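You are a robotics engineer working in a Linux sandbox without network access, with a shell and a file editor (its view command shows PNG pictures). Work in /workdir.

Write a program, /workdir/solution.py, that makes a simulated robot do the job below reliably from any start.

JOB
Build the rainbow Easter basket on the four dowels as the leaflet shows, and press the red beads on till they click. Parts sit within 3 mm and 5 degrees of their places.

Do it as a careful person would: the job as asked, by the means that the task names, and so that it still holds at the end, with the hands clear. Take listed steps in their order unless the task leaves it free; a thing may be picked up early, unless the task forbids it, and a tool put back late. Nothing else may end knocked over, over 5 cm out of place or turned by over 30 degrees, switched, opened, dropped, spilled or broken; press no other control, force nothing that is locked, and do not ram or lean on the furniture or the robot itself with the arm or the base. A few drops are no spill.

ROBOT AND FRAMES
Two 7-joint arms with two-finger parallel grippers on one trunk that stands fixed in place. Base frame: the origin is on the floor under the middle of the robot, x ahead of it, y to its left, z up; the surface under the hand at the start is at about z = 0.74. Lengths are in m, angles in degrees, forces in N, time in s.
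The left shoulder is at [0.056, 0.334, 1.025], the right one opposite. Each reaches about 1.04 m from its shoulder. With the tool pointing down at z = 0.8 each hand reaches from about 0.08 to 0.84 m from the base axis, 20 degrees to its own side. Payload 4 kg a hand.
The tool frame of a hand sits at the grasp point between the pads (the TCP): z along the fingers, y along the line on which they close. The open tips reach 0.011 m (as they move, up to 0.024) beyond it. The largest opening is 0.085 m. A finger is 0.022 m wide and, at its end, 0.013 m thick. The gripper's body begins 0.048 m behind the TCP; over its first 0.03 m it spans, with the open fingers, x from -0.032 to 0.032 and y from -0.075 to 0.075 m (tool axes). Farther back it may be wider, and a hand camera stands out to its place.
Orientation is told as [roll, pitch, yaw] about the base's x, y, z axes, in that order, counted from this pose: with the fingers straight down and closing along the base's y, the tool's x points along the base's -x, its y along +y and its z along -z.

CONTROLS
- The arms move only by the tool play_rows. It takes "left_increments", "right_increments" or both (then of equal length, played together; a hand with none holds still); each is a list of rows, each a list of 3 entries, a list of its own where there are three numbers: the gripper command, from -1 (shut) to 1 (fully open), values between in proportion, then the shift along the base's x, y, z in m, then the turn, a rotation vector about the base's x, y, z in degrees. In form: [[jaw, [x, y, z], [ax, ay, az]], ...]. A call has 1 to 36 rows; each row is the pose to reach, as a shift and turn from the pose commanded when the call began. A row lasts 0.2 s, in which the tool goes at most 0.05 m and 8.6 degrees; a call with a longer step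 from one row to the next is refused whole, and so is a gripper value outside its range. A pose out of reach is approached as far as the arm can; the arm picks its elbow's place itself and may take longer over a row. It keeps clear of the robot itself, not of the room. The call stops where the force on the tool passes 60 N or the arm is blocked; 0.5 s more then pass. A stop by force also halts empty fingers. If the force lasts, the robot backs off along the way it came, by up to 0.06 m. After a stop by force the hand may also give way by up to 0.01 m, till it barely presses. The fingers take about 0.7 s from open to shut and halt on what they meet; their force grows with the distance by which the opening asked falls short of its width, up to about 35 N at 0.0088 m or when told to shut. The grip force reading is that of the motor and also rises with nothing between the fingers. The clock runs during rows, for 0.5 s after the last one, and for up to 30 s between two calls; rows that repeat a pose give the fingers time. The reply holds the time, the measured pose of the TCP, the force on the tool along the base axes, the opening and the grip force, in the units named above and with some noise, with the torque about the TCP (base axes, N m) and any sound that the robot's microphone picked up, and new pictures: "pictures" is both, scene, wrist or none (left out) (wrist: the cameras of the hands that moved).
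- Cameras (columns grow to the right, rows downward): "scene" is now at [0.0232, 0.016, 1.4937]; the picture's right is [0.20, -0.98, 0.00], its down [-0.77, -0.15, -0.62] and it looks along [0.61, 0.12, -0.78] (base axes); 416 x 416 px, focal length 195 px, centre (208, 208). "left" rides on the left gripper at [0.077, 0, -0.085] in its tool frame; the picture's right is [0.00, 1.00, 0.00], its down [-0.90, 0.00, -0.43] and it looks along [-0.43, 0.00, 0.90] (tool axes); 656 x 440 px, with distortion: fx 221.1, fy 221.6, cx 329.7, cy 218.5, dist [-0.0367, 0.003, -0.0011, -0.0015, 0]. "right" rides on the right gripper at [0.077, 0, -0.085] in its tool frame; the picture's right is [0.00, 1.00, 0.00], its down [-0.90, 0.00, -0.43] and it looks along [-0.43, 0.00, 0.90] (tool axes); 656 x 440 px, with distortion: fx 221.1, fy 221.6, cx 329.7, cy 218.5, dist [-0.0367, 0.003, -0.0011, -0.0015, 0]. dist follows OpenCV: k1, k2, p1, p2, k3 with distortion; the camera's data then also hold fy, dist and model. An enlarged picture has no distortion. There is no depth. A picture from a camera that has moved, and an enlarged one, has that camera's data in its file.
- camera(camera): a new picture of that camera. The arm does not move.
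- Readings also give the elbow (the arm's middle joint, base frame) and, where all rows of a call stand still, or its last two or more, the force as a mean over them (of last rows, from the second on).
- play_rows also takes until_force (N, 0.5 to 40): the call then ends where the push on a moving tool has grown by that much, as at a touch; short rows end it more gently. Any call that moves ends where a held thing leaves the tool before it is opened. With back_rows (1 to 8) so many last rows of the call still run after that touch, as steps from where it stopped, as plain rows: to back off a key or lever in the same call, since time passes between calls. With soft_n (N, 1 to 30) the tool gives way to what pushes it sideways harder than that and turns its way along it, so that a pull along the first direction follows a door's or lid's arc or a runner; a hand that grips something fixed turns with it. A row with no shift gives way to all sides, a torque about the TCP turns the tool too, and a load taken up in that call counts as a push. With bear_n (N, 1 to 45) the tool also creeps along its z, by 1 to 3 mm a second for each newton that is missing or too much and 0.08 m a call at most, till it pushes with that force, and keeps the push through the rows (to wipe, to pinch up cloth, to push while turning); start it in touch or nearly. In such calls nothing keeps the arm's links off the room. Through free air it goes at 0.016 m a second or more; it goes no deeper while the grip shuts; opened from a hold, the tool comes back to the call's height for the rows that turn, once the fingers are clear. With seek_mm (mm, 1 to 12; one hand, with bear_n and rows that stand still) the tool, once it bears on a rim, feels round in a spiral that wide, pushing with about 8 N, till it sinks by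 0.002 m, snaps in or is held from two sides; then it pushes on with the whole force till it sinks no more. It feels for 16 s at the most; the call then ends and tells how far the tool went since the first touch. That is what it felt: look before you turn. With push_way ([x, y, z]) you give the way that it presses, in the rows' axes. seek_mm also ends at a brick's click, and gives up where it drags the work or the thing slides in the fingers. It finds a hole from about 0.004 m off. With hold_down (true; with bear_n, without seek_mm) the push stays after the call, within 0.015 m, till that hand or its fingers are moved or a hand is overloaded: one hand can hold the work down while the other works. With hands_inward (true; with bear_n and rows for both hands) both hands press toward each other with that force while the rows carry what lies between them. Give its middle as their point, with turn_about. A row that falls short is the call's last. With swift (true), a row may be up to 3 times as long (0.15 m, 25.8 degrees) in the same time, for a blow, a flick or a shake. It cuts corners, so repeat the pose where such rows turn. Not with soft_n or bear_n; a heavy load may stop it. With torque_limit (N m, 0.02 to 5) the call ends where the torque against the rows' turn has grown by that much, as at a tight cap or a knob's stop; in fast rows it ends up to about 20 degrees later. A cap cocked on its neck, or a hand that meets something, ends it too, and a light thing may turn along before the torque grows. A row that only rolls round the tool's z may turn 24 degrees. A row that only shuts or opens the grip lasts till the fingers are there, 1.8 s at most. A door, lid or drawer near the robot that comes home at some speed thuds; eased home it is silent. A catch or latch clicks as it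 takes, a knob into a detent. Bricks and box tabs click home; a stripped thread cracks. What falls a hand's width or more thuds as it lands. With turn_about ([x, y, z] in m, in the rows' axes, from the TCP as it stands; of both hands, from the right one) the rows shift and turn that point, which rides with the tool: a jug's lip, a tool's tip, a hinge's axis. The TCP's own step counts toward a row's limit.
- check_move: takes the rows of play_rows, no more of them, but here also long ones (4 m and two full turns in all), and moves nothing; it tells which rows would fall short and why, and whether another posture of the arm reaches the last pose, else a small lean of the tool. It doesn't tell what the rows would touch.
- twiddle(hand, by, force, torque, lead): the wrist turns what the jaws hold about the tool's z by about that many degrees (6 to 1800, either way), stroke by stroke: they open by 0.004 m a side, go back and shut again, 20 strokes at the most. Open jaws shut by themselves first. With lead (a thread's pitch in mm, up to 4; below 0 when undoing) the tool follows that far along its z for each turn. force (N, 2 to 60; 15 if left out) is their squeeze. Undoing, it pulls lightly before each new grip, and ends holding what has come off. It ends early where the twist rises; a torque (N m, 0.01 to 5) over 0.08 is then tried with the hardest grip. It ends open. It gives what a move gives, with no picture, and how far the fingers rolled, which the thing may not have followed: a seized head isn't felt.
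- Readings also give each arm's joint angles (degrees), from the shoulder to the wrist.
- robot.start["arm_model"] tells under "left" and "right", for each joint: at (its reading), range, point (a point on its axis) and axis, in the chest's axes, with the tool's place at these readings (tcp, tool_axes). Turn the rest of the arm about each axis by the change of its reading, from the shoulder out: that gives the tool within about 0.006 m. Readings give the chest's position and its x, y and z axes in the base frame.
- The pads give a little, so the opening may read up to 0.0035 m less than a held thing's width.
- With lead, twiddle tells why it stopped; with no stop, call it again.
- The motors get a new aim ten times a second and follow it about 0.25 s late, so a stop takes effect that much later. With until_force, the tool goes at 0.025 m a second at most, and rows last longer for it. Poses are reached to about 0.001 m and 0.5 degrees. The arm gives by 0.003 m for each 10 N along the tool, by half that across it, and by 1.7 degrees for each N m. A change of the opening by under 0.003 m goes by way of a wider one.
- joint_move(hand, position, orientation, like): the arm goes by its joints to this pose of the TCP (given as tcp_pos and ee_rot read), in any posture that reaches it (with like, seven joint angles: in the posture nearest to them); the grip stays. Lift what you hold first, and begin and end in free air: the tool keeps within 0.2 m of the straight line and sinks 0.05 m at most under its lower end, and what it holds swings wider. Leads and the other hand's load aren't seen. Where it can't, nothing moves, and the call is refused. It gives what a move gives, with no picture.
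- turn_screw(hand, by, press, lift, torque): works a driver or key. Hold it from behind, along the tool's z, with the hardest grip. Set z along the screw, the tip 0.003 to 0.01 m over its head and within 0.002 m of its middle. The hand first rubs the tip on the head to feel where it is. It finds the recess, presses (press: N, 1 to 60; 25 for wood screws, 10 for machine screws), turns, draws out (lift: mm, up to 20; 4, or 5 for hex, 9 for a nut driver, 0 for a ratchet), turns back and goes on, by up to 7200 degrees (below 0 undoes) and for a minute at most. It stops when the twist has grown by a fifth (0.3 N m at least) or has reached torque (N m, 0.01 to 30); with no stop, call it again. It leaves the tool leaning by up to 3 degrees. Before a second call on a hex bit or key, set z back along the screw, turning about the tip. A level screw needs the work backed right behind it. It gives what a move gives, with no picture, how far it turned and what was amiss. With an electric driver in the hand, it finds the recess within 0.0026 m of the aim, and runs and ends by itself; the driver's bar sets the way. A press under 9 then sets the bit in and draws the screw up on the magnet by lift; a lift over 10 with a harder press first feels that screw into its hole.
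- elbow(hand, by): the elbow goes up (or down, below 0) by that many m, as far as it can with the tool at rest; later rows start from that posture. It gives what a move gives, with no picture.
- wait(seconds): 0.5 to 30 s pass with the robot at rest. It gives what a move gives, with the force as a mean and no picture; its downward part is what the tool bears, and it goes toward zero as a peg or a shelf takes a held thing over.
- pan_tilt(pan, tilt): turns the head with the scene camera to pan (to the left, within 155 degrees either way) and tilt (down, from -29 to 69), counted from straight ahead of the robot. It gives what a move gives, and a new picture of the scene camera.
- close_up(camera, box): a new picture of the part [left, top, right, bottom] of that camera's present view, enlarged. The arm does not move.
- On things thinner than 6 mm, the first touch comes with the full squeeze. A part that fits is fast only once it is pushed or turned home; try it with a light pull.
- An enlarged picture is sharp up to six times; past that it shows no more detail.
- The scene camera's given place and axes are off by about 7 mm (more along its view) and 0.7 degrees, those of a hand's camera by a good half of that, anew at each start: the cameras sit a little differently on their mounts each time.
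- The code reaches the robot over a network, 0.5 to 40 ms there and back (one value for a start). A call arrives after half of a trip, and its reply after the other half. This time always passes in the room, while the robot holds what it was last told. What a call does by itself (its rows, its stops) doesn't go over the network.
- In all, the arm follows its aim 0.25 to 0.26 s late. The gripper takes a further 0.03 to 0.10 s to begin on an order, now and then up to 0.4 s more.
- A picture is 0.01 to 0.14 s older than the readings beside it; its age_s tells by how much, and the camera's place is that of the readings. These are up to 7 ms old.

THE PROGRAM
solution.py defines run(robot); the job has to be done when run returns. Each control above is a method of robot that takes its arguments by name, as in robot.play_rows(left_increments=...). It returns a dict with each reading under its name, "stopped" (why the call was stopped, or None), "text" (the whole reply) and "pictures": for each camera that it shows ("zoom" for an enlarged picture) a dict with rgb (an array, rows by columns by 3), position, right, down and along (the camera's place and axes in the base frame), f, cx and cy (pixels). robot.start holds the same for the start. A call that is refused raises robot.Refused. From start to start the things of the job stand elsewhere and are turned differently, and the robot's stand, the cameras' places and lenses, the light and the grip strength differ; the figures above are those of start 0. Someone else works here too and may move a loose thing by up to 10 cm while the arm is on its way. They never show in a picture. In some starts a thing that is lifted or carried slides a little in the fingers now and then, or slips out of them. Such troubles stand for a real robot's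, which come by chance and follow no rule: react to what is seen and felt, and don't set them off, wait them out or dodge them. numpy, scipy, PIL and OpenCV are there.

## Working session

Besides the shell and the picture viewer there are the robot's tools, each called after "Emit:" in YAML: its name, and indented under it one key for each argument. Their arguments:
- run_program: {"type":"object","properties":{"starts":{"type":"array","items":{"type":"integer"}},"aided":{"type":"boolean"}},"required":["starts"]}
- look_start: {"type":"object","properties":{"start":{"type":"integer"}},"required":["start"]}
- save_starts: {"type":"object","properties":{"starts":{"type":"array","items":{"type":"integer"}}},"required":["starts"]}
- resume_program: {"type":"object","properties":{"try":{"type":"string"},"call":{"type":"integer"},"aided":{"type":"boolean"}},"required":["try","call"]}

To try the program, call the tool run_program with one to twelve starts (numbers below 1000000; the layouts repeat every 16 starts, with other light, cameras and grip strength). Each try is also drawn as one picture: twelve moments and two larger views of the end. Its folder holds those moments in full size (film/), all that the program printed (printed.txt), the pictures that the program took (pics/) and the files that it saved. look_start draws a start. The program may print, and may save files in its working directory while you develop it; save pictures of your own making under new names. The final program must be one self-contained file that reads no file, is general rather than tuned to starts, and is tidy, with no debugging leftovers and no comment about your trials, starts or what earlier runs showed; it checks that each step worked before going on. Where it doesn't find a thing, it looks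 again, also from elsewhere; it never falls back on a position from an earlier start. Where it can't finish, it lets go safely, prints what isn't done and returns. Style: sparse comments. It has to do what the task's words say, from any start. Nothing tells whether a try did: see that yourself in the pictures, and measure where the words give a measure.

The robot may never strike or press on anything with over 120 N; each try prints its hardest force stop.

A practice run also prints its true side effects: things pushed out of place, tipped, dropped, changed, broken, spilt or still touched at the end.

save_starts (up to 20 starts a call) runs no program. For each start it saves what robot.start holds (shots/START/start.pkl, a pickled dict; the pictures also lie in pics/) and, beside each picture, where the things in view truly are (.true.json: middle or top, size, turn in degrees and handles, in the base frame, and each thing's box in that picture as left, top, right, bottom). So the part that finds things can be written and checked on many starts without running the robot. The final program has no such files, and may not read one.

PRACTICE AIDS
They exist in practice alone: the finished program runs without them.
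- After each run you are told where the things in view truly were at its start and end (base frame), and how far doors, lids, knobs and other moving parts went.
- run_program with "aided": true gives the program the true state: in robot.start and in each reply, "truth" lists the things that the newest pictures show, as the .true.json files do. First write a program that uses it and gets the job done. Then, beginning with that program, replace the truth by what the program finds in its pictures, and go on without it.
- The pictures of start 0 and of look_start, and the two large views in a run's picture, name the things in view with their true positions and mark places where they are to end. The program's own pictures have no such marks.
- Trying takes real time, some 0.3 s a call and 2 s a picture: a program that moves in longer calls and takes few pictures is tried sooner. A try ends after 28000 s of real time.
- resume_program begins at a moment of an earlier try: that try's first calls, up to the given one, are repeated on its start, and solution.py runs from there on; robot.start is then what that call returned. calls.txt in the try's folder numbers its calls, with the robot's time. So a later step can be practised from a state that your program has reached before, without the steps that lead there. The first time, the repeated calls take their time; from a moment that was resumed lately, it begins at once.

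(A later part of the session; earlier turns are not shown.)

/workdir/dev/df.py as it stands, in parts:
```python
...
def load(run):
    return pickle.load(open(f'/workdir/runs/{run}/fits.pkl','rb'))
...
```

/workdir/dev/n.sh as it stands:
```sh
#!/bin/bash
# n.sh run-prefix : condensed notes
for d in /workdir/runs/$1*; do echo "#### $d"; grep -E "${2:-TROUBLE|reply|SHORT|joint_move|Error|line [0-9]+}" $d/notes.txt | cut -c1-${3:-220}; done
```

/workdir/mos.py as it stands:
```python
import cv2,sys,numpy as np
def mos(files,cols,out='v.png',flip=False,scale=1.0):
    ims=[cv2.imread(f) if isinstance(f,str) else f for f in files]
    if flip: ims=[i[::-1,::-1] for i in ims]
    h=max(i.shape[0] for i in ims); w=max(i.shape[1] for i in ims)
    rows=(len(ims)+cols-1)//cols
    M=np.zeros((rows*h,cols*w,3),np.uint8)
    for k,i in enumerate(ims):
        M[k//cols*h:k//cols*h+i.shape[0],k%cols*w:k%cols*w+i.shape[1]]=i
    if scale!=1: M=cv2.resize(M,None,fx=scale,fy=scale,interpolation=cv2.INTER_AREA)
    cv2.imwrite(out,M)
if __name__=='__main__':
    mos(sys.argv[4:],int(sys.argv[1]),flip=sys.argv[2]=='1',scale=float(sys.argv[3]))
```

View /workdir/v.png

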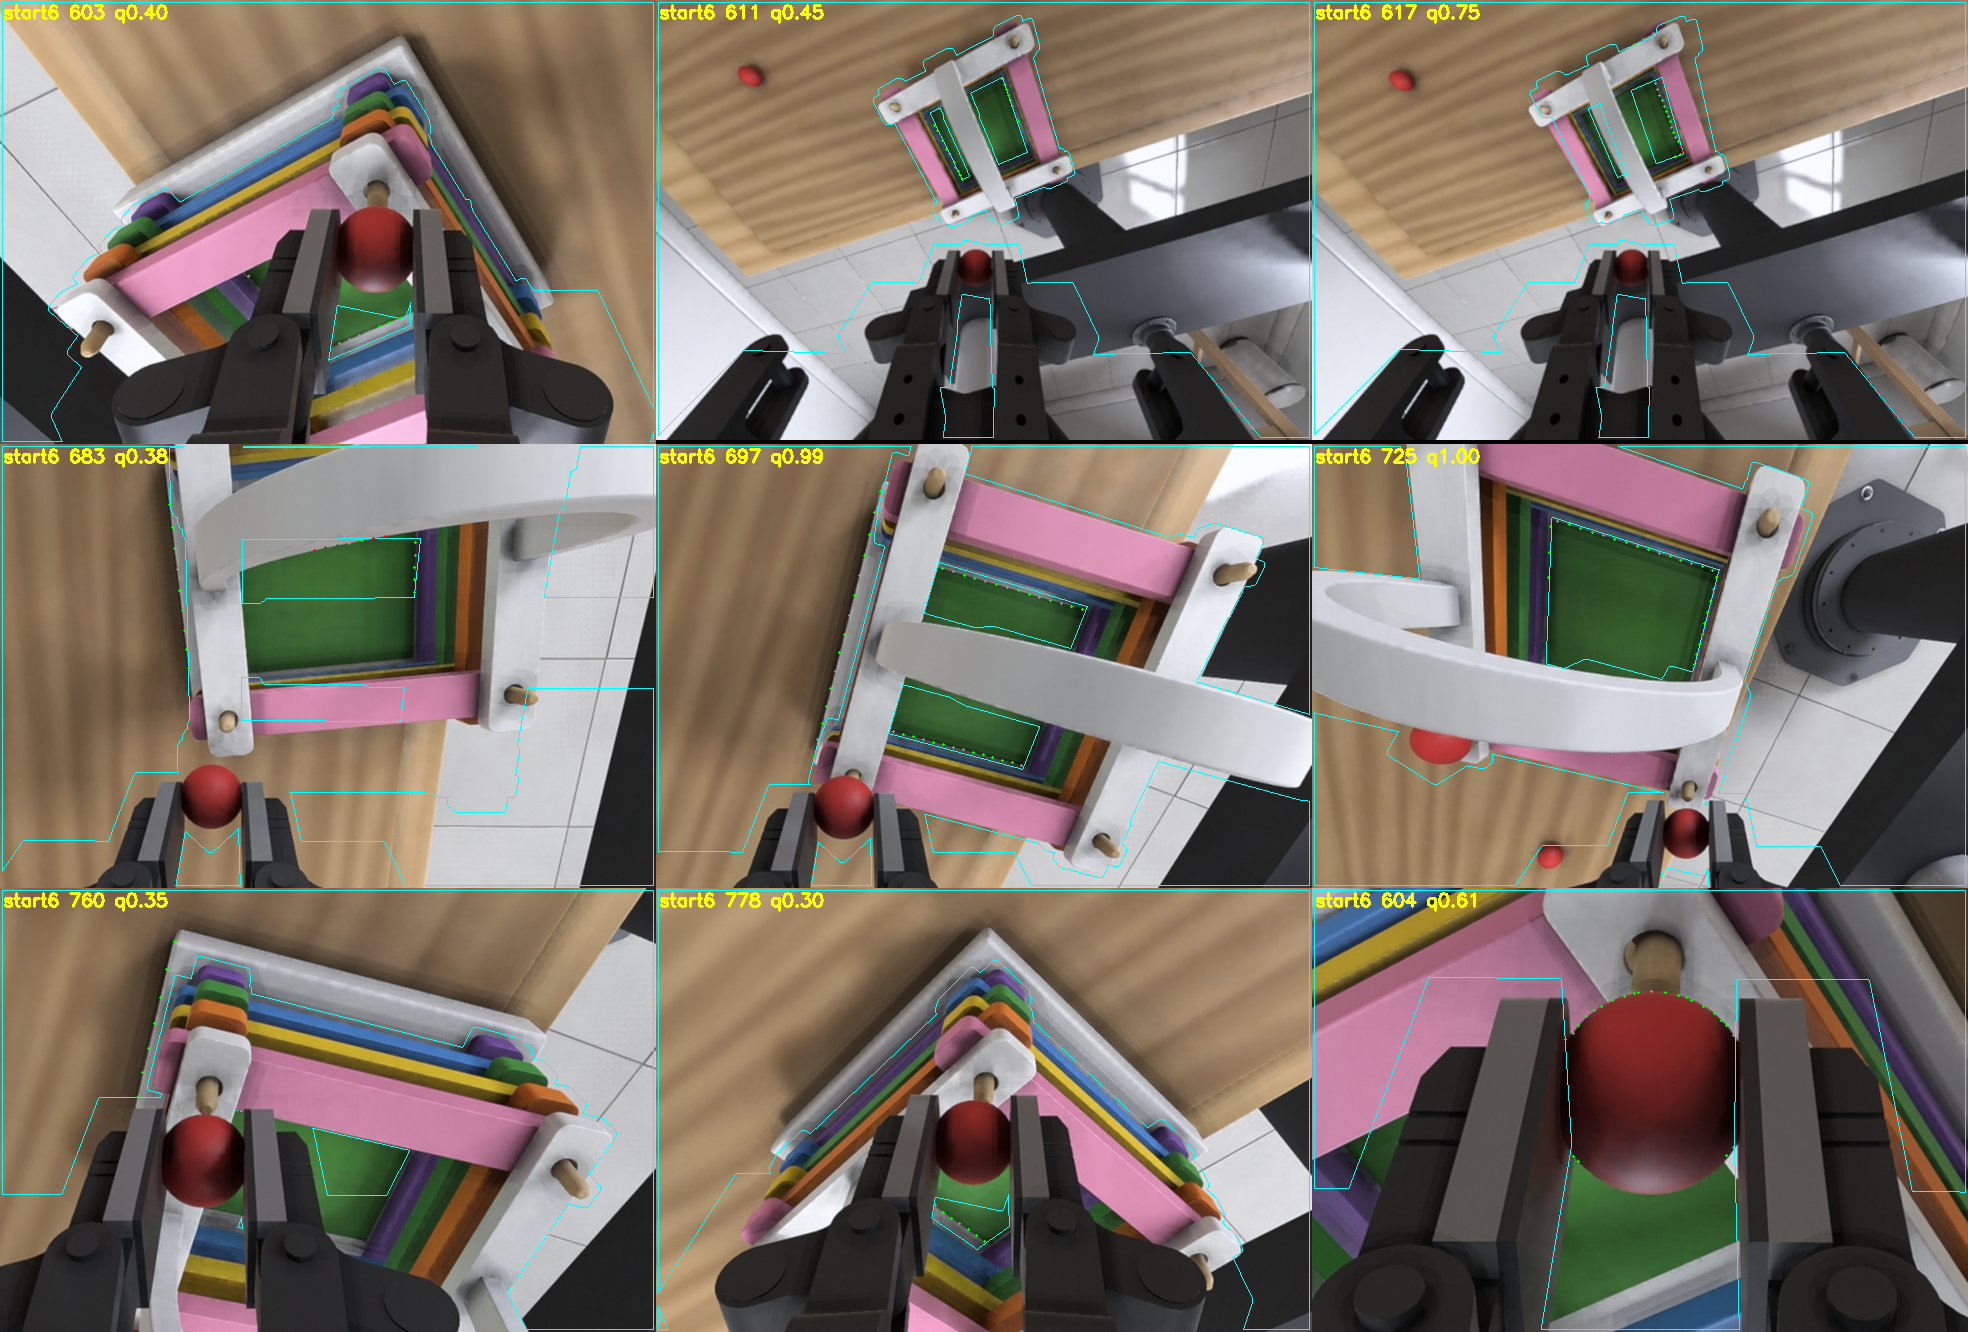

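```bash
cd /workdir; grep -B34 -m1 "seat False" runs/013_start0/notes.txt | cut -c1-200; dev/n.sh 013 'fit red bead' 130 | grep -v "q=1.00" | head -50; dev/n.sh 013 'heard' 130 | cut -d' ' -f6- | sort | uniq -c
```

```text
[51 78s] grasp purple slat [0.555  0.3244 0.752 ] y92.0 rp[ 0. -0.] left direct=True lean[ 0. -0.] off0.000 bite3.0 room14 span0.0180 tw-87 0.4s
[57 96s]    fit purple slat pics[55, 58] q=0.93 d=[ 2.   0.1 -0.1] r=[-1.3 -0.1  0.2]
[57 96s] grasp purple slat [0.5548 0.3264 0.7525] y92.2 rp[ 0. -0.] left direct=True lean[ 0. -0.] off0.000 bite3.5 room14 span0.0180 tw-87 0.2s
[61 100s]    fit purple slat pics[62] q=0.97 d=[-0.3  0.3 -0. ] r=[0. 0. 0.]
[64 104s] nudge left at [0.5538 0.3257 0.7735] F[0.4 0.4 0.4] w0.0315 goal [0.5545 0.326  0.7734]
[67 108s] pick True left at [0.5542 0.3245 0.8165] F[0.1 0.4 0.4] w0.0182 hold z 0.0210 planned 0.0209
[70 112s]    fit purple slat pics[71] q=0.98 d=[0.5 0.  0.2] r=[0.1 0.1 0.2]
[70 112s]    fit green base pics[71] q=0.92 d=[ 0.4  0.  -0. ] r=[-0. -0. -0.]
[74 115s] line_up True left at [0.5603 0.1262 0.8669] F[ 0.1  0.6 -0.1] w0.0182 base [0.5053 0.1264 0.7677] y0.2 rp[ 0. -0.] err[-0.1  0.2 73.9] tw-67 lean[0.2 0.3]
[75 118s] sink left -0.0 left at [0.5598 0.1258 0.856 ] F[-0.2 -0.9 -0.3] w0.0182
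[76 118s]    fit purple slat pics[77] q=0.98 d=[ 0.1  0.3 -0.2] r=[-0.3 -0.2 -0.1]
[77 121s] sink left -0.1 left at [0.5584 0.1252 0.7972] F[ 0.5  0.5 -0.5] w0.0182
[78 123s] sink left 0.9 left at [0.5594 0.1267 0.7932] F[-0.3  0.   0.3] w0.0182
[80 126s] seat True
[82 126s]    fit purple slat pics[83] q=0.97 d=[ 0.8  1.1 -1.7] r=[ 0.  -0.8  0. ]
[82 126s] ====== purple 1
[82 126s] grasp purple slat [ 0.665  -0.2536  0.752 ] y52.0 rp[ 0. -0.] right direct=True lean[ 0. -0.] off0.000 bite3.0 room14 span0.0180 tw44 0.1s
[89 138s]    fit purple slat pics[87, 90] q=0.95 d=[0.3 2.1 1.6] r=[ 3.1 -0.4  1.4]
[89 138s] grasp purple slat [ 0.6635 -0.2521  0.7525] y53.4 rp[ 0. -0.] right direct=True lean[ 0. -0.] off0.000 bite3.5 room14 span0.0180 tw46 0.0s
[92 142s]    fit purple slat pics[93] q=0.98 d=[-0.5 -0.   0. ] r=[-0.  0. -0.]
[95 146s] nudge right at [ 0.6651 -0.2516  0.7732] F[-0.3  0.   0.1] w0.0318 goal [ 0.6632 -0.2525  0.7734]
[98 150s] pick True right at [ 0.661  -0.2512  0.8161] F[-0.6 -0.2 -0.9] w0.0179 hold z 0.0207 planned 0.0209
[101 155s]    fit purple slat pics[102] q=0.98 d=[-1.6 -0.1  1.1] r=[-0.  -0.1  0.1]
[101 155s]    fit green base pics[102] q=0.97 d=[-1.1 -0.5  0. ] r=[-0.   0.   0.1]
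[102 156s] line_up True right at [0.4489 0.1271 0.8674] F[-0.2 -0.3  0.3] w0.0179 base [0.5042 0.1259 0.7677] y0.3 rp[ 0. -0.] err[-0.2  0.  75.6] tw41 lean[ 0.1 -0.1]
[103 159s] sink left 7.4 right at [0.4501 0.1261 0.8622] F[-1.  -0.3 -0.2] w0.0179
[107 161s]    fit purple slat pics[108] q=0.98 d=[-0.2  0.4  0.2] r=[-0.3  0.  -0. ]
[107 161s]    fit green base pics[108] q=0.97 d=[ 0.  -0.1  0. ] r=[-0. -0.  0.]
[110 164s] line_up True right at [0.4496 0.1269 0.8669] F[0.3 0.8 0.3] w0.0179 base [0.5042 0.1258 0.7677] y0.3 rp[ 0. -0.] err[ 0.1 -0.3 75.2] tw41 lean[0.2 0.1]
[111 166s] sink left 4.4 right at [0.4498 0.1276 0.859 ] F[-0.7 -0.5  0.3] w0.0179
[115 169s]    fit purple slat pics[116] q=0.98 d=[ 0.2 -0.2 -0.2] r=[ 0.4 -0.1 -0.1]
[115 169s]    fit green base pics[116] q=0.97 d=[-0.1  0.3 -0. ] r=[-0.   0.  -0.1]
[116 170s] line_up True right at [0.4491 0.1272 0.8668] F[ 0.5 -0.1 -0.2] w0.0179 base [0.5041 0.1261 0.7677] y0.3 rp[ 0. -0.] err[-0.1 -0.3 75. ] tw41 lean[-0.3 -0. ]
[117 172s] sink left 6.6 right at [0.4493 0.1279 0.8614] F[-0.3  0.2  0.1] w0.0179
[118 173s] seat False
#### /workdir/runs/013_start0
[590 741s]    fit red bead pics[591] q=0.00 d=[0. 0. 0.] r=[0. 0. 0.]
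[615 779s]    fit red bead pics[613, 616] q=0.99 d=[-2.2 -0.4 -4.2] r=[-0. -0. -0.]
[630 799s]    fit red bead pics[631] q=0.98 d=[-0.7 -0.1 -1. ] r=[ 0. -0. -0.]
[673 853s]    fit red bead pics[671, 674] q=0.99 d=[-1.2  1.7  2.9] r=[0. 0. 0.]
[686 870s]    fit red bead pics[687] q=0.99 d=[ 1.4 -0.2 -1.4] r=[0. 0. 0.]
#### /workdir/runs/013_start3
[486 637s]    fit red bead pics[484, 487] q=0.99 d=[-0.2 -4.6  3.5] r=[-0.  0. -0.]
[513 675s]    fit red bead pics[511, 514] q=0.99 d=[-0.6  1.5 -4.9] r=[ 0.  0. -0.]
[517 679s]    fit red bead pics[518] q=0.99 d=[ 0.5 -0.1 -0. ] r=[-0.   0.  -1.5]
[527 695s]    fit red bead pics[528] q=0.99 d=[-6.8 -0.2  0.2] r=[ 0. -0.  0.]
[540 717s]    fit red bead pics[538, 541] q=0.98 d=[-0.7 -1.5  4. ] r=[ 0.  0. -0.]
[648 873s]    fit red bead pics[649] q=0.99 d=[ 0.1 -0.2 -0.7] r=[0. 0. 0.]
[699 939s]    fit red bead pics[697, 700] q=0.99 d=[1.6 1.3 3.2] r=[-0. -0. -0.]
[731 984s]    fit red bead pics[728, 732] q=0.99 d=[-0.3  0.1  0.1] r=[ 0.  0. -0.]
[745 1001s]    fit red bead pics[746] q=0.95 d=[-0.6 -0.  -0.4] r=[-0.  0. -0.]
#### /workdir/runs/013_start6
[603 779s]    fit red bead pics[604] q=0.61 d=[ 0.8 -0.2 -0.6] r=[-0. -0. -0.]
[620 802s]    fit red bead pics[621] q=0.61 d=[-0.1  0.2 -0.4] r=[-0.  0. -0.]
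[683 900s]    fit red bead pics[684] q=0.91 d=[ 2.6 -3.   0.2] r=[-0. -0. -0.]
[697 918s]    fit red bead pics[698] q=0.93 d=[ 0.4 -0.2  0.3] r=[-0.  0. -0.]
[713 943s]    fit red bead pics[711, 714] q=0.99 d=[1.9 1.3 3.6] r=[-0.  0.  0.]
[725 961s]    fit red bead pics[726] q=0.95 d=[-3.4 -0.9 -0.5] r=[0. 0. 0.]
[760 1000s]    fit red bead pics[761] q=0.97 d=[-1.2 -0.6 -0.8] r=[-0.  0.  0.]
[778 1021s]    fit red bead pics[779] q=0.98 d=[0.2 0.1 0.1] r=[ 0. -0. -0.]
[795 1040s]    fit red bead pics[796] q=0.95 d=[-0.5  0.3  0. ] r=[-0.  0.  0.]
[806 1053s]    fit red bead pics[807] q=0.94 d=[ 0.  -0.2 -0.1] r=[-0.  0. -0.]
[838 1095s]    fit red bead pics[839] q=0.93 d=[-2.5 -0.7 -0.7] r=[-0. -0. -0.]
[857 1116s]    fit red bead pics[858] q=0.97 d=[ 0.1 -0.2 -0.1] r=[-0. -0.  0.]
[870 1130s]    fit red bead pics[871] q=0.92 d=[ 0.1 -0.1 -0. ] r=[ 0. -0.  0.]
[887 1151s]    fit red bead pics[888] q=0.91 d=[ 0.   0.2 -0.1] r=[-0. -0. -0.]
[905 1177s]    fit red bead pics[903, 906] q=0.99 d=[ 0.4  0.2 -0. ] r=[-0. -0. -0.]
[918 1192s]    fit red bead pics[919] q=0.94 d=[ 1.4  0.4 -1.9] r=[-0.  0. -0.]
[936 1215s]    fit red bead pics[937] q=0.95 d=[-0.  -0.2 -0.3] r=[ 0. -0. -0.]
[954 1237s]    fit red bead pics[955] q=0.92 d=[ 0.2  0.1 -0.1] r=[-0. -0. -0.]
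[972 1258s]    fit red bead pics[973] q=0.96 d=[-0.3  0.1 -0. ] r=[-0. -0. -0.]
[1055 1375s]    fit red bead pics[1056] q=0.97 d=[ 0.1 -0.1 -1.4] r=[-0.  0.  0.]
[1073 1396s]    fit red bead pics[1074] q=0.91 d=[-0.4 -0.2  0.2] r=[-0.  0.  0.]
[1090 1416s]    fit red bead pics[1091] q=0.94 d=[0.  0.1 0.2] r=[-0.  0.  0.]
[1103 1429s]    fit red bead pics[1104] q=0.93 d=[ 0.  -0.3 -0. ] r=[-0.  0.  0.]
[1134 1470s]    fit red bead pics[1135] q=0.93 d=[ 0.  -0.4 -1.9] r=[-0.  0.  0.]
[1153 1491s]    fit red bead pics[1154] q=0.96 d=[0.  0.4 0.3] r=[-0.  0.  0.]
[1167 1506s]    fit red bead pics[1168] q=0.93 d=[-0.1 -0.1 -0.1] r=[-0.  0. -0.]
[1186 1528s]    fit red bead pics[1187] q=0.93 d=[ 0.3 -0.2  0.1] r=[-0.  0. -0.]
[1227 1579s]    fit red bead pics[1228] q=0.87 d=[-1.2  1.8 -0.9] r=[-0.  0. -0.]
[1244 1601s]    fit red bead pics[1245] q=0.94 d=[-0.3  0.4  0.1] r=[0. 0. 0.]
[1270 1633s]    fit red bead pics[1271] q=0.97 d=[ 0.5 -0.3  0.3] r=[-0. -0.  0.]
[1281 1646s]    fit red bead pics[1282] q=0.98 d=[ 0.2 -0.3 -0.2] r=[-0.  0.  0.]
[1313 1687s]    fit red bead pics[1314] q=0.95 d=[-0.8  1.5 -0.4] r=[-0.  0. -0.]
[1325 1701s]    fit red bead pics[1326] q=0.96 d=[-0.1  0.1 -0.4] r=[ 0.  0. -0.]
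      4 
     14 reply: heard: snap
```

```bash
cd /workdir/dev; python df.py 2 013_start0:102,108b,116,71; cd ..; for d in runs/013*; do grep -A1 "line_up True" $d/notes.txt | grep sink | awk '{printf "%s ",$5}'; echo; done;  for d in runs/013*; do grep -B1 "seat True" $d/notes.txt | grep sink | awk '{printf "%s ",$5}'; echo; done; for d in runs/013*; do grep -A1 "seat True" $d/notes.txt | grep fit | sed 's/.*q=//; s/ r=.*//' | tr '\n' ';'; echo; done
```

```text
-0.0 7.4 4.4 6.6 7.8 1.5 6.1 7.4 -0.7 8.6 0.7 2.5 -0.8 8.4 -1.4 7.9 0.0 0.2 -1.0 0.4 7.2 -0.3 2.3 1.4 -1.7 
-0.8 -1.1 8.3 0.8 0.0 -0.1 0.2 3.7 0.1 -0.2 0.4 -0.8 0.0 4.5 -0.6 0.9 
-0.1 0.9 2.9 -0.9 6.3 -0.9 5.5 0.1 -0.2 3.9 6.4 -0.9 6.9 -1.2 0.7 6.6 5.5 0.1 0.7 2.7 0.8 -1.1 
-1.0 -0.2 0.4 0.5 1.1 -0.8 -0.5 0.2 0.2 0.1 8.1 0.3 0.0 -0.2 
0.9 2.2 2.5 1.0 1.0 1.3 2.1 1.6 1.5 2.0 2.8 0.7 2.0 2.8 2.5 2.6 3.5 
1.0 1.7 2.1 1.5 1.3 1.3 1.6 2.4 2.0 1.3 1.6 2.2 2.5 2.7 2.7 3.0 3.5 
0.7 0.3 1.7 1.2 1.5 0.9 1.0 2.1 0.2 0.8 1.0 2.0 1.7 2.4 2.0 
1.7 1.7 1.8 1.9 2.0 2.7 2.2 2.3 1.9 2.1 1.3 2.4 2.9 3.4 3.1 3.3 2.8 
0.97 d=[ 0.8  1.1 -1.7];0.98 d=[ 0.4  0.8 -0.6];0.96 d=[0.2 1.1 0.7];0.99 d=[-1.   0.3  0.3];0.83 d=[-0.1 -0.1 -0.5];0.82 d=[ 0.4  0.8 -0.6];0.97 d=[-0.3  1.1  0.7];0.99 d=[0.1 0.7 0.1];0.98 d=[ 1.3  0.3 -0.3];0.99 d=[-0.5  0.3  0.1];0.96 d=[-0.6 -1.4  0.2];0.97 d=[-0.2  0.6 -0.2];0.77 d=[-0.1  0.3  0.1];1.00 d=[ 0.   0.1 -1.4];1.00 d=[ 0.3 -1.  -1.3];1.00 d=[-0.3  0.2 -1.3];1.00 d=[-0.6  0.1 -0.5];
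0.96 d=[1.4 0.6 0.3];0.99 d=[ 0.8  0.1 -0.1];0.96 d=[-0.3  1.1  1.6];0.98 d=[-0.3 -0.2  1.1];0.90 d=[ 0.7 -0.3 -0.3];0.99 d=[ 0.5  0.3 -0.4];1.00 d=[ 0.8 -0.5  0.5];0.82 d=[ 0.7 -0.4  0.6];0.99 d=[0.3 0.1 0.4];0.98 d=[-0.6 -1.1  0.1];0.98 d=[0.1 0.7 0.3];0.87 d=[ 0.1 -0.5  0.7];0.80 d=[-0.6  0.1  0.7];1.00 d=[-0.4  0.1 -1.2];1.00 d=[ 0.9  0.7 -1.4];1.00 d=[ 0.6 -0.6 -0.7];1.00 d=[-0.7  0.2 -0. ];
0.99 d=[-0.2  0.3 -1.4];0.97 d=[ 0.4 -1.2 -0.6];0.99 d=[-1.2  0.7  0.3];0.98 d=[-0.1 -0.9 -0.2];0.96 d=[-0.5  0.1  0.1];0.94 d=[ 1.   0.2 -0.6];0.99 d=[ 0.3 -0.7  0.5];1.00 d=[-0.3  0.5  0.3];0.99 d=[ 0.8  0.4 -0.5];0.99 d=[-0.3 -0.2 -0.1];0.97 d=[0.5 0.4 0.2];0.98 d=[-0.1  0.3  0.3];0.72 d=[ 0.1 -0.1  0.2];1.00 d=[ 0.3 -0.2 -0.6];1.00 d=[-0.3 -0.7 -0.7];
0.98 d=[ 1.   0.5 -0. ];0.98 d=[-0.3  0.6 -0.2];0.99 d=[ 0.6 -0.6  0.5];0.99 d=[-0.1 -0.6  1.2];0.78 d=[ 0.9 -0.7  0.1];0.92 d=[ 0.4 -0.1 -0.1];0.99 d=[ 0.  -0.7  1. ];0.99 d=[0.3 0.8 0.8];0.98 d=[-0.5 -0.7  0.4];0.94 d=[ 0.3 -0.6  0.4];0.98 d=[-0.4 -1.   0.3];0.99 d=[-0.1  0.   1. ];0.84 d=[ 0.3 -0.5  1. ];1.00 d=[-0.1 -0.2 -0.6];1.00 d=[ 0.1 -0.3 -0.5];1.00 d=[-0.2 -0.1 -0.4];1.00 d=[ 0.1 -1.1 -0.4];
```

View /workdir/v.png

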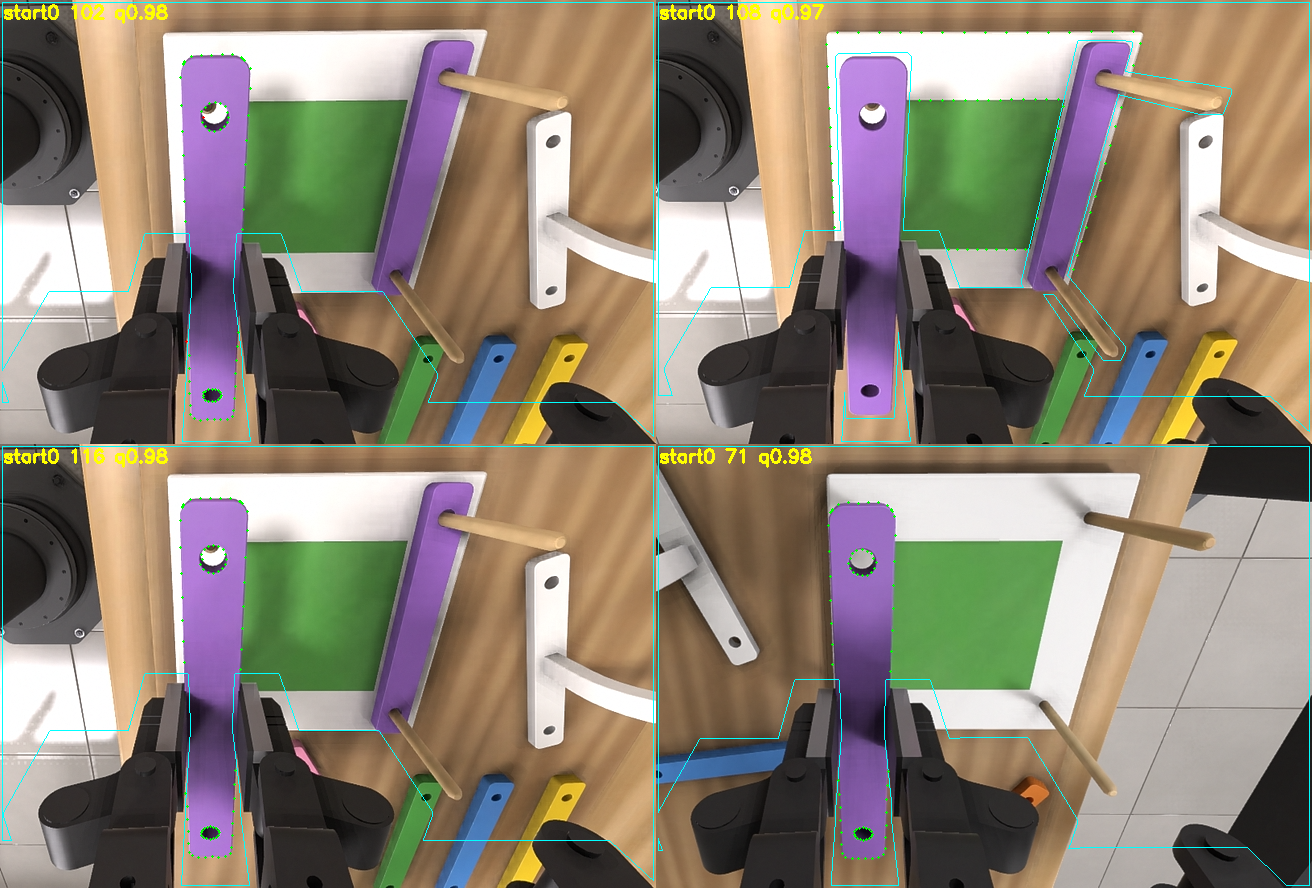

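```bash
cd /workdir; for d in runs/013*; do echo $d; grep -A1 "pick True" $d/notes.txt | grep fit | sed 's/.*fit \([a-z]*\) .*d=/\1/; s/r=//; s/  */ /g' | tr '\n' ';'; echo; done; grep -B12 -A6 "fit red bead pics\[528\]" runs/013_start3/notes.txt | cut -c1-190; grep -B12 -A6 -m1 "TROUBLE" runs/010_start3/notes.txt | cut -c1-190;
```

```text
runs/013_start0
purple[0.5 0. 0.2] [0.1 0.1 0.2];purple[-1.6 -0.1 1.1] [-0. -0.1 0.1];purple[-0.1 -0.2 0.4] [ 0.1 -0.3 0.1];blue[1. 0.1 0.6] [-0.1 -0.4 -0.1];blue[-0.8 0.3 -0. ] [-0.1 -0.5 -0.1];green[-0.3 -0.1 -0.4] [ 0.3 -0.1 0. ];green[-1.7 0.1 0.3] [ 0.1 -0.6 -0.1];yellow[-0.4 0.1 0.7] [-0.5 -0.2 0. ];yellow[-1.2 -0.1 -0.4] [ 0.1 -0.7 -0.1];orange[-2.4 -0.4 -0.9] [ 0.2 0.2 -0.3];orange[ 1.2 -0.1 -0. ] [ 0.4 0.4 -0.1];pink[-0.2 -0.3 -0.1] [ 0.4 0.3 -0.3];pink[ 1.2 0.2 -1.2] [ 0. -0.3 -0.2];white[-3.1 -4.9 0.5] [-0.1 2.1 -0.4];red[-0.7 -0.1 -1. ] [ 0. -0. -0.];red[-2.5 -0.7 -0.4] [-0. 0. -0.];red[ 1.4 -0.2 -1.4] [0. 0. 0.];red[-0.6 -0.2 -0.1] [-0. 0. -0.];
runs/013_start3
purple[-0.6 0.3 -0.7] [-0.2 -0.4 0.2];purple[ 1.3 -0.1 0.5] [ 0.3 -0.4 0.2];blue[ 1. -0.3 0.7] [ 0. -0.4 -0. ];blue[ 2. -0.4 0.1] [0.6 0. 0.1];green[ 0. 0.1 -0.3] [-0.4 -0.2 0.2];green[ 2.7 0. -0.3] [-0.2 -0.3 -0. ];yellow[-0.3 0.2 -0.1] [-0.6 0.2 0.3];yellow[ 2. -0.3 0.4] [ 0.5 -0.4 0. ];orange[-0.5 0.1 0.2] [0.2 0.3 0.2];orange[ 0.5 0. -0.4] [-0.2 -0.1 0.2];pink[ 2.7 0.4 -1.1] [-0.4 -0.2 0.1];pink[ 1. -0.4 -1.2] [ 1. -0. 0.1];white[-0.5 1.1 -2.1] [0.2 0.1 0.1];red[ 0.3 0.1 -0.9] [-0. -0. -0.];red[-6.8 -0.2 0.2] [ 0. -0. 0.];red[ 0.5 -0.5 -1.4] [-0. 0. -0.];red[ 0.1 -0.2 -0.7] [0. 0. 0.];red[ 0.3 -0. 0.2] [-0. -0. -0.];red[-0.6 -0. -0.4] [-0. 0. -0.];
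runs/013_start6
purple[-1. -0.2 -1.6] [ 0.4 0.1 -0. ];purple[ 1.5 0.3 -0.8] [-0. -0.1 0.2];blue[-0.3 -0.3 0.3] [ 0.6 -0.1 -0.1];blue[-0.1 0.1 -0.6] [ 0.1 -0.2 0. ];green[-0.1 -0.3 -0.5] [ 0.4 -0.1 0. ];green[ 0.7 0.5 -1.3] [-0.8 -0.4 -0.1];yellow[-1.5 -0.3 0.1] [0.4 0.1 0.2];yellow[-1.7 0.6 0.1] [-0.1 -0.3 0.3];orange[-1.5 0.3 -1.7] [-0.3 -0.3 0.1];orange[ 0.2 -0.5 -1.2] [ 0.5 -0. -0.1];pink[ 0.4 -0.2 -0.1] [-0. -0.2 0.2];pink[1.4 0.4 0.8] [-0.3 -0.2 0.1];white[-0.3 -0.8 0.8] [ 0.2 -0.1 0. ];red[ 0.8 -0.2 -0.6] [-0. -0. -0.];red[ 2.6 -3. 0.2] [-0. -0. -0.];red[-3.4 -0.9 -0.5] [0. 0. 0.];red[-1.2 -0.6 -0.8] [-0. 0. 0.];red[-2.5 -0.7 -0.7] [-0. -0. -0.];red[ 1.4 0.4 -1.9] [-0. 0. -0.];red[ 0.1 -0.1 -1.4] [-0. 0. 0.];red[ 0. -0.4 -1.9] [-0. 0. 0.];red[-1.2 1.8 -0.9] [-0. 0. -0.];red[-0.8 1.5 -0.4] [-0. 0. -0.];red[ 0.6 -1.5 -0.6] [-0. 0. -0.];
runs/013_start9
purple[ 0.9 -0.3 -1.3] [ 0.2 0.1 -0.2];purple[ 0.2 -0.3 0.2] [ 0.2 -0.4 0. ];blue[ 1.5 -0.2 -0.3] [ 0.2 -0.1 0. ];blue[-1.2 0. 0.2] [-0.3 -0.2 0. ];green[-0.1 -0.1 0.6] [ 0.7 -0.4 0. ];green[-1. -0.3 0.4] [ 0.1 -0.5 0.1];yellow[-0.2 -0.1 -0.1] [ 0. -0.3 -0.1];yellow[-0.4 0.1 -0. ] [-0. -0.2 0.1];orange[-1.2 -0.3 0.1] [ 0.1 -0.7 -0.3];orange[-0.7 -0.1 0.4] [ 0. -0.2 0. ];pink[ 0.1 -0.3 -0. ] [-0.1 -0.5 0.1];pink[-0. -0.1 0.4] [-0.1 0.2 -0.1];white[ 0.1 -0.2 1. ] [ 0.3 0. -0. ];red[-1. 0.2 -0.3] [ 0. -0. -0.];red[-4.3 0.6 0.3] [0. 0. 0.];red[-0.5 -0.4 -0.1] [ 0. -0. 0.];red[-1.1 -0.8 -0.1] [-0. 0. -0.];red[-1. 0.8 -0.7] [-0. 0. -0.];red[-1.9 0.8 -0.7] [-0. 0. -0.];
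[502 660s] line_up True left at [0.3839 0.107  0.8687] F[-0.7 -0.7 -0.1] w0.0194 base [0.3475 0.0385 0.7674] y16.9 rp[ 0. -0.] err[-0.2 -0.4 12.3] tw-38 lean[0.1 0. ]
[503 665s]    reply: heard: snap
[503 665s] sink left 2.7 left at [0.3842 0.1075 0.8551] F[-0.6  2.5  6.5] w0.0194
[505 667s] seat True
[507 668s]    fit red bead pics[508] q=1.00 d=[-0.4  0.1 -1.2] r=[-0.  0.  0.]
[507 668s] ====== red 14
[507 668s] grasp red bead [0.2437 0.3962 0.752 ] y0.0 rp[ 0. -0.] left direct=False lean[ 0. 12.] off0.000 bite6.5 room14 span0.0210 tw-14 0.3s
[513 675s]    fit red bead pics[511, 514] q=0.99 d=[-0.6  1.5 -4.9] r=[ 0.  0. -0.]
[513 675s] grasp red bead [0.2431 0.3977 0.7475] y-0.0 rp[ 0. -0.] left direct=True lean[ 0. 12.] off0.000 bite4.3 room14 span0.0210 tw-14 0.3s
[517 679s]    fit red bead pics[518] q=0.99 d=[ 0.5 -0.1 -0. ] r=[-0.   0.  -1.5]
[519 683s] nudge left at [0.2526 0.3976 0.7682] F[-0.7  0.3  0.6] w0.0358 goal [0.2477 0.3974 0.7671]
[522 686s] pick True left at [0.2544 0.3972 0.8089] F[-0.7 -0.4  0.3] w0.0195 hold z 0.0221 planned 0.0200
[527 695s]    fit red bead pics[528] q=0.99 d=[-6.8 -0.2  0.2] r=[ 0. -0.  0.]
[527 695s]    fit green base pics[527] q=0.69 d=[1.4 0.7 0. ] r=[-0.  -0.  -0.2]
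[528 696s] line_up True left at [0.2691 0.076  0.8711] F[ 0.5  0.  -1.4] w0.0195 base [0.3486 0.0396 0.7674] y16.6 rp[ 0. -0.] err[ 0.4  0.  11.7] tw-118 lean[  0.3 -12.1]
[529 700s]    reply: heard: snap
[529 700s] sink left 2.7 left at [0.2675 0.0757 0.8581] F[ 0.  -0.1 -1. ] w0.0195
[531 702s] seat True
[533 703s]    fit red bead pics[534] q=1.00 d=[ 0.9  0.7 -1.4] r=[-0. -0.  0.]
[125 182s]    reply: right joints allow a turn about the tool's z of: [250.0, -240.0]
[125 182s] pick True right at [ 0.4091 -0.324   0.8151] F[ 0.5 -0.1 -0.5] w0.0179 hold z 0.0211 planned 0.0209
[126 186s]    reply: right joints allow a turn about the tool's z of: [200.0, -260.0]
[128 188s]    fit blue slat pics[129] q=0.99 d=[ 0.2 -0.1 -4.5] r=[-0.  -0.1  0.1]
[128 188s]    fit green base pics[129] q=0.97 d=[-0.2  0.8  0. ] r=[-0.   0.  -0.2]
[129 189s]    reply: right joints allow a turn about the tool's z of: [200.0, -260.0]
[131 190s]    fit blue slat pics[132] q=0.98 d=[-0.2 -0.3  0.2] r=[0.4 0.2 0. ]
[131 190s]    fit green base pics[132] q=0.95 d=[-0. -0.  0.] r=[0. 0. 0.]
[132 191s]    reply: right joints allow a turn about the tool's z of: [200.0, -260.0]
[133 192s]    reply: right joints allow a turn about the tool's z of: [200.0, -260.0]
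[134 192s]    reply: right joints allow a turn about the tool's z of: [200.0, -260.0]
[135 194s]    reply: right joints allow a turn about the tool's z of: [200.0, -260.0] | stopped in row 1 (right hand): the held thing left the tool; the commanded pose is now the measured on
[135 194s] TROUBLE in line_up the blue slat slipped out of the fingers
[136 195s]    reply: right joints allow a turn about the tool's z of: [200.0, -260.0]
[137 196s]    reply: right joints allow a turn about the tool's z of: [210.0, -270.0]
[138 198s]    reply: right joints allow a turn about the tool's z of: [220.0, -260.0]
[141 200s]    reply: right joints allow a turn about the tool's z of: [150.0, -200.0]
[144 204s]    reply: right joints allow a turn about the tool's z of: [330.0, -80.0]
[145 207s]    reply: left joints allow a turn about the tool's z of: [250.0, -150.0]
```

```bash
cd /workdir; grep -v "joints allow" runs/012_start1/notes.txt | awk '/======/{n++} n==1' | cut -c1-210 | head -40; grep -v "joints allow" runs/012_start2/notes.txt | tail -22 | cut -c1-250
```

```text
[51 80s] ====== yellow slat [ 0.5417 -0.327   0.752 ]
[51 80s] grasp yellow slat [ 0.5417 -0.327   0.752 ] y172.0 rp[ 0. -0.] right direct=True lean[ 0. -0.] off0.000 bite3.0 room14 span0.0180 tw-9 0.1s
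[58 101s]    fit yellow slat pics[56, 59] q=0.90 d=[ 0.5 -1.9  1.1] r=[-1.4  0.2  1.7]
[173 330s]    reply: stops so far: 1, the hardest at 60 N
[173 330s] grasp orange slat [0.1967 0.3057 0.7445] y91.7 rp[-0.  0.] right direct=True lean[-0. -0.] off-0.012 bite3.5 room9 span0.0180 tw14 4.3s
[174 336s]    reply: right hand out of reach, approached as far as the arm can: row 4 (row 4: the arm would meet the other arm; short by 0.007 m and 1.0 degrees) | stops so far: 1, the hardest at 60 N
[174 336s] travel SHORT goal [0.1282 0.2536 0.8695] lean[ 0. -0.] tw9 str0.612 right at [0.1716 0.2699 0.8731] F[ 1.1  0.6 -0.1] w0.0853 j[ 56.8  52.8 -46.1  72.1  39.1  63.2 -12.7]
[177 338s]    reply: stops so far: 1, the hardest at 60 N
[179 339s]    fit orange slat pics[177, 180] q=0.90 d=[-0.2  6.3  0.3] r=[-1.3 -0.1 -6.6]
[179 339s] grasp orange slat [0.1904 0.3053 0.7445] y85.1 rp[ 0. -0.] right direct=True lean[ 0. -0.] off-0.012 bite3.5 room9 span0.0180 tw7 4.3s
[180 346s]    reply: right hand out of reach, approached as far as the arm can: row 4 (row 4: the arm would meet the other arm; short by 0.011 m and 1.0 degrees) | stops so far: 1, the hardest at 60 N
[180 346s] travel SHORT goal [0.1914 0.3173 0.8104] lean[ 0. -0.] tw7 str0.672 right at [0.1966 0.308  0.8845] F[-0.2 -0.3 -0.2] w0.027 j[ 64.4  61.1 -43.1  46.6  37.2  82.4  -8. ]
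[180 346s] TROUBLE in reach the right hand could not get to [0.19 0.32 0.81]
[181 347s]    reply: stops so far: 1, the hardest at 60 N
[182 349s]    reply: stops so far: 1, the hardest at 60 N
[182 349s] ====== purple slat [0.4082 0.449  0.752 ]
[182 349s] grasp purple slat [0.4082 0.449  0.752 ] y44.0 rp[ 0. -0.] left direct=True lean[ 0. -0.] off0.000 bite3.0 room14 span0.0180 tw26 0.1s
[183 357s]    reply: stops so far: 1, the hardest at 60 N
[184 357s]    reply: stops so far: 1, the hardest at 60 N
[185 362s]    reply: stops so far: 1, the hardest at 60 N
[185 362s] joint_move [-52.0, 17.2, -7.7, 90.1, 2.1, 73.0, 89.2]
[186 365s]    reply: stops so far: 1, the hardest at 60 N
[189 367s]    reply: stops so far: 1, the hardest at 60 N
[191 368s]    fit purple slat pics[189, 192] q=0.96 d=[-0.1  0.4  0.4] r=[2.9 0.1 1. ]
[192 372s]    reply: stops so far: 1, the hardest at 60 N
```

```bash
cd /workdir; grep -v "joints allow" runs/012_start1/notes.txt | awk '/======/{n++} n>=2' | cut -c1-190 | head -26; grep -v "joints allow" runs/012_start2/notes.txt | grep -B9 -A3 -m1 "stops so far"| cut -c1-330; cd dev; python - <<'E'
from df import *
L=load('012_start1')
print([(F['colour'],[v['pic']['n'] for v in F['views']]) for F in L if F['colour']=='pink'])
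E
```

```text
[58 101s] ====== pink slat [ 0.3477 -0.085   0.752 ]
[58 101s] grasp pink slat [ 0.3477 -0.085   0.752 ] y88.0 rp[ 0. -0.] right direct=True lean[ 0. -0.] off0.000 bite3.0 room14 span0.0180 tw48 0.1s
[64 109s]    fit pink slat pics[62, 65] q=0.56 d=[ 1.3 -2.5 -9.1] r=[56.8 -0.3  0.3]
[64 109s]    fit pink slat pics[62, 65] q=0.56 d=[ 1.3 -6.2 -4.5] r=[21.6 -0.2  0.4]
[64 109s]    fit pink slat pics[62, 65] q=0.82 d=[-0.3  0.9  0.2] r=[-52.   -0.3  -0.3]
[64 109s]    fit pink slat pics[62, 65] q=0.81 d=[-0.3 -0.2 -0.9] r=[12.9  0.1  0.4]
[64 109s]    fit pink slat pics[62, 65] q=0.81 d=[-0.3  0.5  0.7] r=[-7.  -0.2 -0.4]
[64 109s] grasp pink slat [ 0.3469 -0.0853  0.7496] y88.1 rp[-87.1  -0.4] right direct=False lean[ 0. -0.] off-0.000 bite-4.4 room14 span0.0099 tw48 3.0s
[67 117s]    fit pink slat pics[68] q=0.88 d=[-0.4 -3.3 -0. ] r=[-0.  -0.  -2.9]
[69 120s] nudge right at [ 0.347  -0.0862  0.7778] F[-0.4  0.9  0.4] w0.0243 goal [ 0.347  -0.087   0.7768]
[70 123s] pinch right at [ 0.3477 -0.0857  0.7727] F[ 1.6 -0.4  2.6] w0.0089
[72 125s] pick False right at [ 0.348  -0.0884  0.8129] F[-0.6  0.7  0.2] w0.0089 hold z 0.0249 planned 0.0239
[74 126s]    fit pink slat pics[75] q=0.90 d=[-1.6  0.   0.1] r=[-1.1  0.2  0. ]
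[74 126s] free_spot [ 0.4727 -0.0968  0.7773] lean[27. 27.] 2.5s
[76 136s] nudge right at [ 0.4725 -0.0965  0.7795] F[-0.2 -0.5  0.1] w0.0089 goal [ 0.4727 -0.0968  0.7653]
[79 139s] lay_down right at [ 0.4904 -0.1137  0.8147] F[ 0.6 -0.2  0.8] w0.0201
[79 139s] grasp pink slat [ 0.4601 -0.0869  0.7525] y45.2 rp[ 0. -0.] right direct=True lean[ 0. -0.] off0.006 bite3.5 room14 span0.0180 tw14 0.0s
[85 145s]    fit pink slat pics[83, 86] q=0.55 d=[ 0.8  3.1 -0.5] r=[57.7  0.5  1.8]
[85 145s]    fit pink slat pics[83, 86] q=0.55 d=[ 0.8  3.7 -0.1] r=[22.7  1.   1.6]
[85 145s]    fit pink slat pics[83, 86] q=0.30 d=[ 0.4 -1.4  5.2] r=[14.  -1.   1.4]
[85 145s]    fit pink slat pics[83, 86] q=0.79 d=[-0.5  8.6 -4.1] r=[9.8 1.7 0.6]
[85 145s]    fit pink slat pics[83, 86] q=0.84 d=[-0.6 -6.7  6.9] r=[-9.8 -1.8 -0.3]
[85 145s] grasp pink slat [ 0.4557 -0.0834  0.7578] y46.9 rp[-89.8  -0.5] right direct=False lean[ 0. -0.] off0.006 bite3.5 room14 span0.0091 tw15 9.0s
[88 159s]    fit pink slat pics[89] q=0.99 d=[-0.2  0.2  0. ] r=[ 0.  -0.  -0.2]
[90 162s] nudge right at [ 0.451  -0.0878  0.7773] F[-0.2  0.9  0.7] w0.023 goal [ 0.4513 -0.0881  0.7781]
[93 166s] pick True right at [ 0.4513 -0.0871  0.8191] F[ 0.9 -0.5 -0.7] w0.0088 hold z 0.0198 planned 0.0206
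[157 303s] pinch right at [0.1954 0.3067 0.7729] F[-1.  -1.3  3.8] w0.0001
[157 303s] TROUBLE in pick the fingers missed the orange slat
[159 306s] grasp orange slat [0.1955 0.3062 0.7445] y91.8 rp[-0.  0.] right direct=True lean[12.  0.] off0.012 bite1.2 room9 span0.0180 tw16 3.8s
[160 312s]    reply: right hand out of reach, approached as far as the arm can: row 5 (row 5: the arm would meet the other arm; short by 0.03 m and 0.0 degrees)
[160 312s] travel SHORT goal [0.1272 0.2539 0.8695] lean[ 0. -0.] tw9 str0.612 right at [0.1724 0.2901 0.868 ] F[ 0.3 -0.1  0.4] w0.0849 j[ 63.1  59.3 -44.6  56.   38.3  77.1  -7.9]
[165 315s]    fit orange slat pics[163, 166] q=0.82 d=[-0.5 -1.4  0.2] r=[-2.1 -0.3 -0.2]
[165 315s] grasp orange slat [0.1969 0.3057 0.7445] y91.7 rp[ 0. -0.] right direct=True lean[12.  0.] off0.012 bite1.2 room9 span0.0180 tw16 4.4s
[168 323s]    fit orange slat pics[169] q=0.82 d=[0.  0.2 0. ] r=[-0.   0.   0.1]
[170 326s] nudge right at [0.1982 0.287  0.7735] F[-0.2  1.1 -0.3] w0.027 goal [0.1972 0.2889 0.7672]
[171 328s]    reply: stops so far: 1, the hardest at 60 N | stopped in row 7 (right hand): the force on the tool passed its limit at 60 N (the readings are from after the stop)
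[171 328s] pinch right at [0.1978 0.2868 0.7746] F[0.  0.2 2.1] w0.0
[171 328s] TROUBLE in pick the fingers missed the orange slat
[172 329s]    reply: stops so far: 1, the hardest at 60 N
[('pink', [62, 65]), ('pink', [62, 65]), ('pink', [62, 65]), ('pink', [62, 65]), ('pink', [62, 65]), ('pink', [68]), ('pink', [75]), ('pink', [83, 86]), ('pink', [83, 86]), ('pink', [83, 86]), ('pink', [83, 86]), ('pink', [83, 86]), ('pink', [89]), ('pink', [96])]
```

```bash
cd /workdir; ls runs/013_start3/film runs/013_start3/pics | head -30; ls pics start0/pics shots/3 shots/3/pics; python - <<'E'
import json
d=json.load(open('/workdir/shots/3/pics/000_scene.true.json'))
print({k:(v if k!='things' else v[:2]) for k,v in d.items()})
import cv2
from mos import mos
ims=[]
for s in (0,3,6,9):
    im=cv2.imread(f'/workdir/runs/013_start{s}/film.png')[600:1000,120:520]
    import numpy as np
    m=(im[...,0]>220)&(im[...,2]>220)&(im[...,1]<60); y,x=np.array(np.nonzero(m)).mean(1).astype(int)
    ims.append(cv2.resize(im[y-40:y+40,x-40:x+40],None,fx=5,fy=5,interpolation=cv2.INTER_CUBIC))
mos(ims,4)
E
```

```text
runs/013_start3/film:
00_0s.png
01_46s.png
02_84s.png
03_119s.png
04_170s.png
05_242s.png
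06_341s.png
07_473s.png
08_650s.png
09_761s.png
10_891s.png
11_1014s.png

runs/013_start3/pics:
000_left.json
000_left.png
000_right.json
000_right.png
000_scene.json
000_scene.png
008_left.json
008_left.png
012_left.json
012_left.png
015_left.json
015_left.png
019_left.json
019_left.png
023_left.json
pics:

shots/3:
pics
start.pkl

shots/3/pics:
000_left.json
000_left.png
000_left.true.json
000_right.json
000_right.png
000_right.true.json
000_scene.json
000_scene.png
000_scene.true.json

start0/pics:
000_left.json
000_left.png
000_right.json
000_right.png
000_scene.json
000_scene.png
{'time_s': 0.0, 'things': [{'name': 'dowel base', 'centre': [0.348, 0.039, 0.794], 'size': [0.15, 0.15, 0.091], 'yaw': -164.0, 'tilt': 0, 'foot_top_z': [0.748, 0.839], 'box': [199, 205, 234, 242]}, {'name': 'basket slat', 'centre': [0.362, -0.138, 0.752], 'size': [0.14, 0.018, 0.009], 'yaw': -90.0, 'tilt': 0, 'foot_top_z': [0.748, 0.757], 'box': [238, 224, 268, 232]}]}
```

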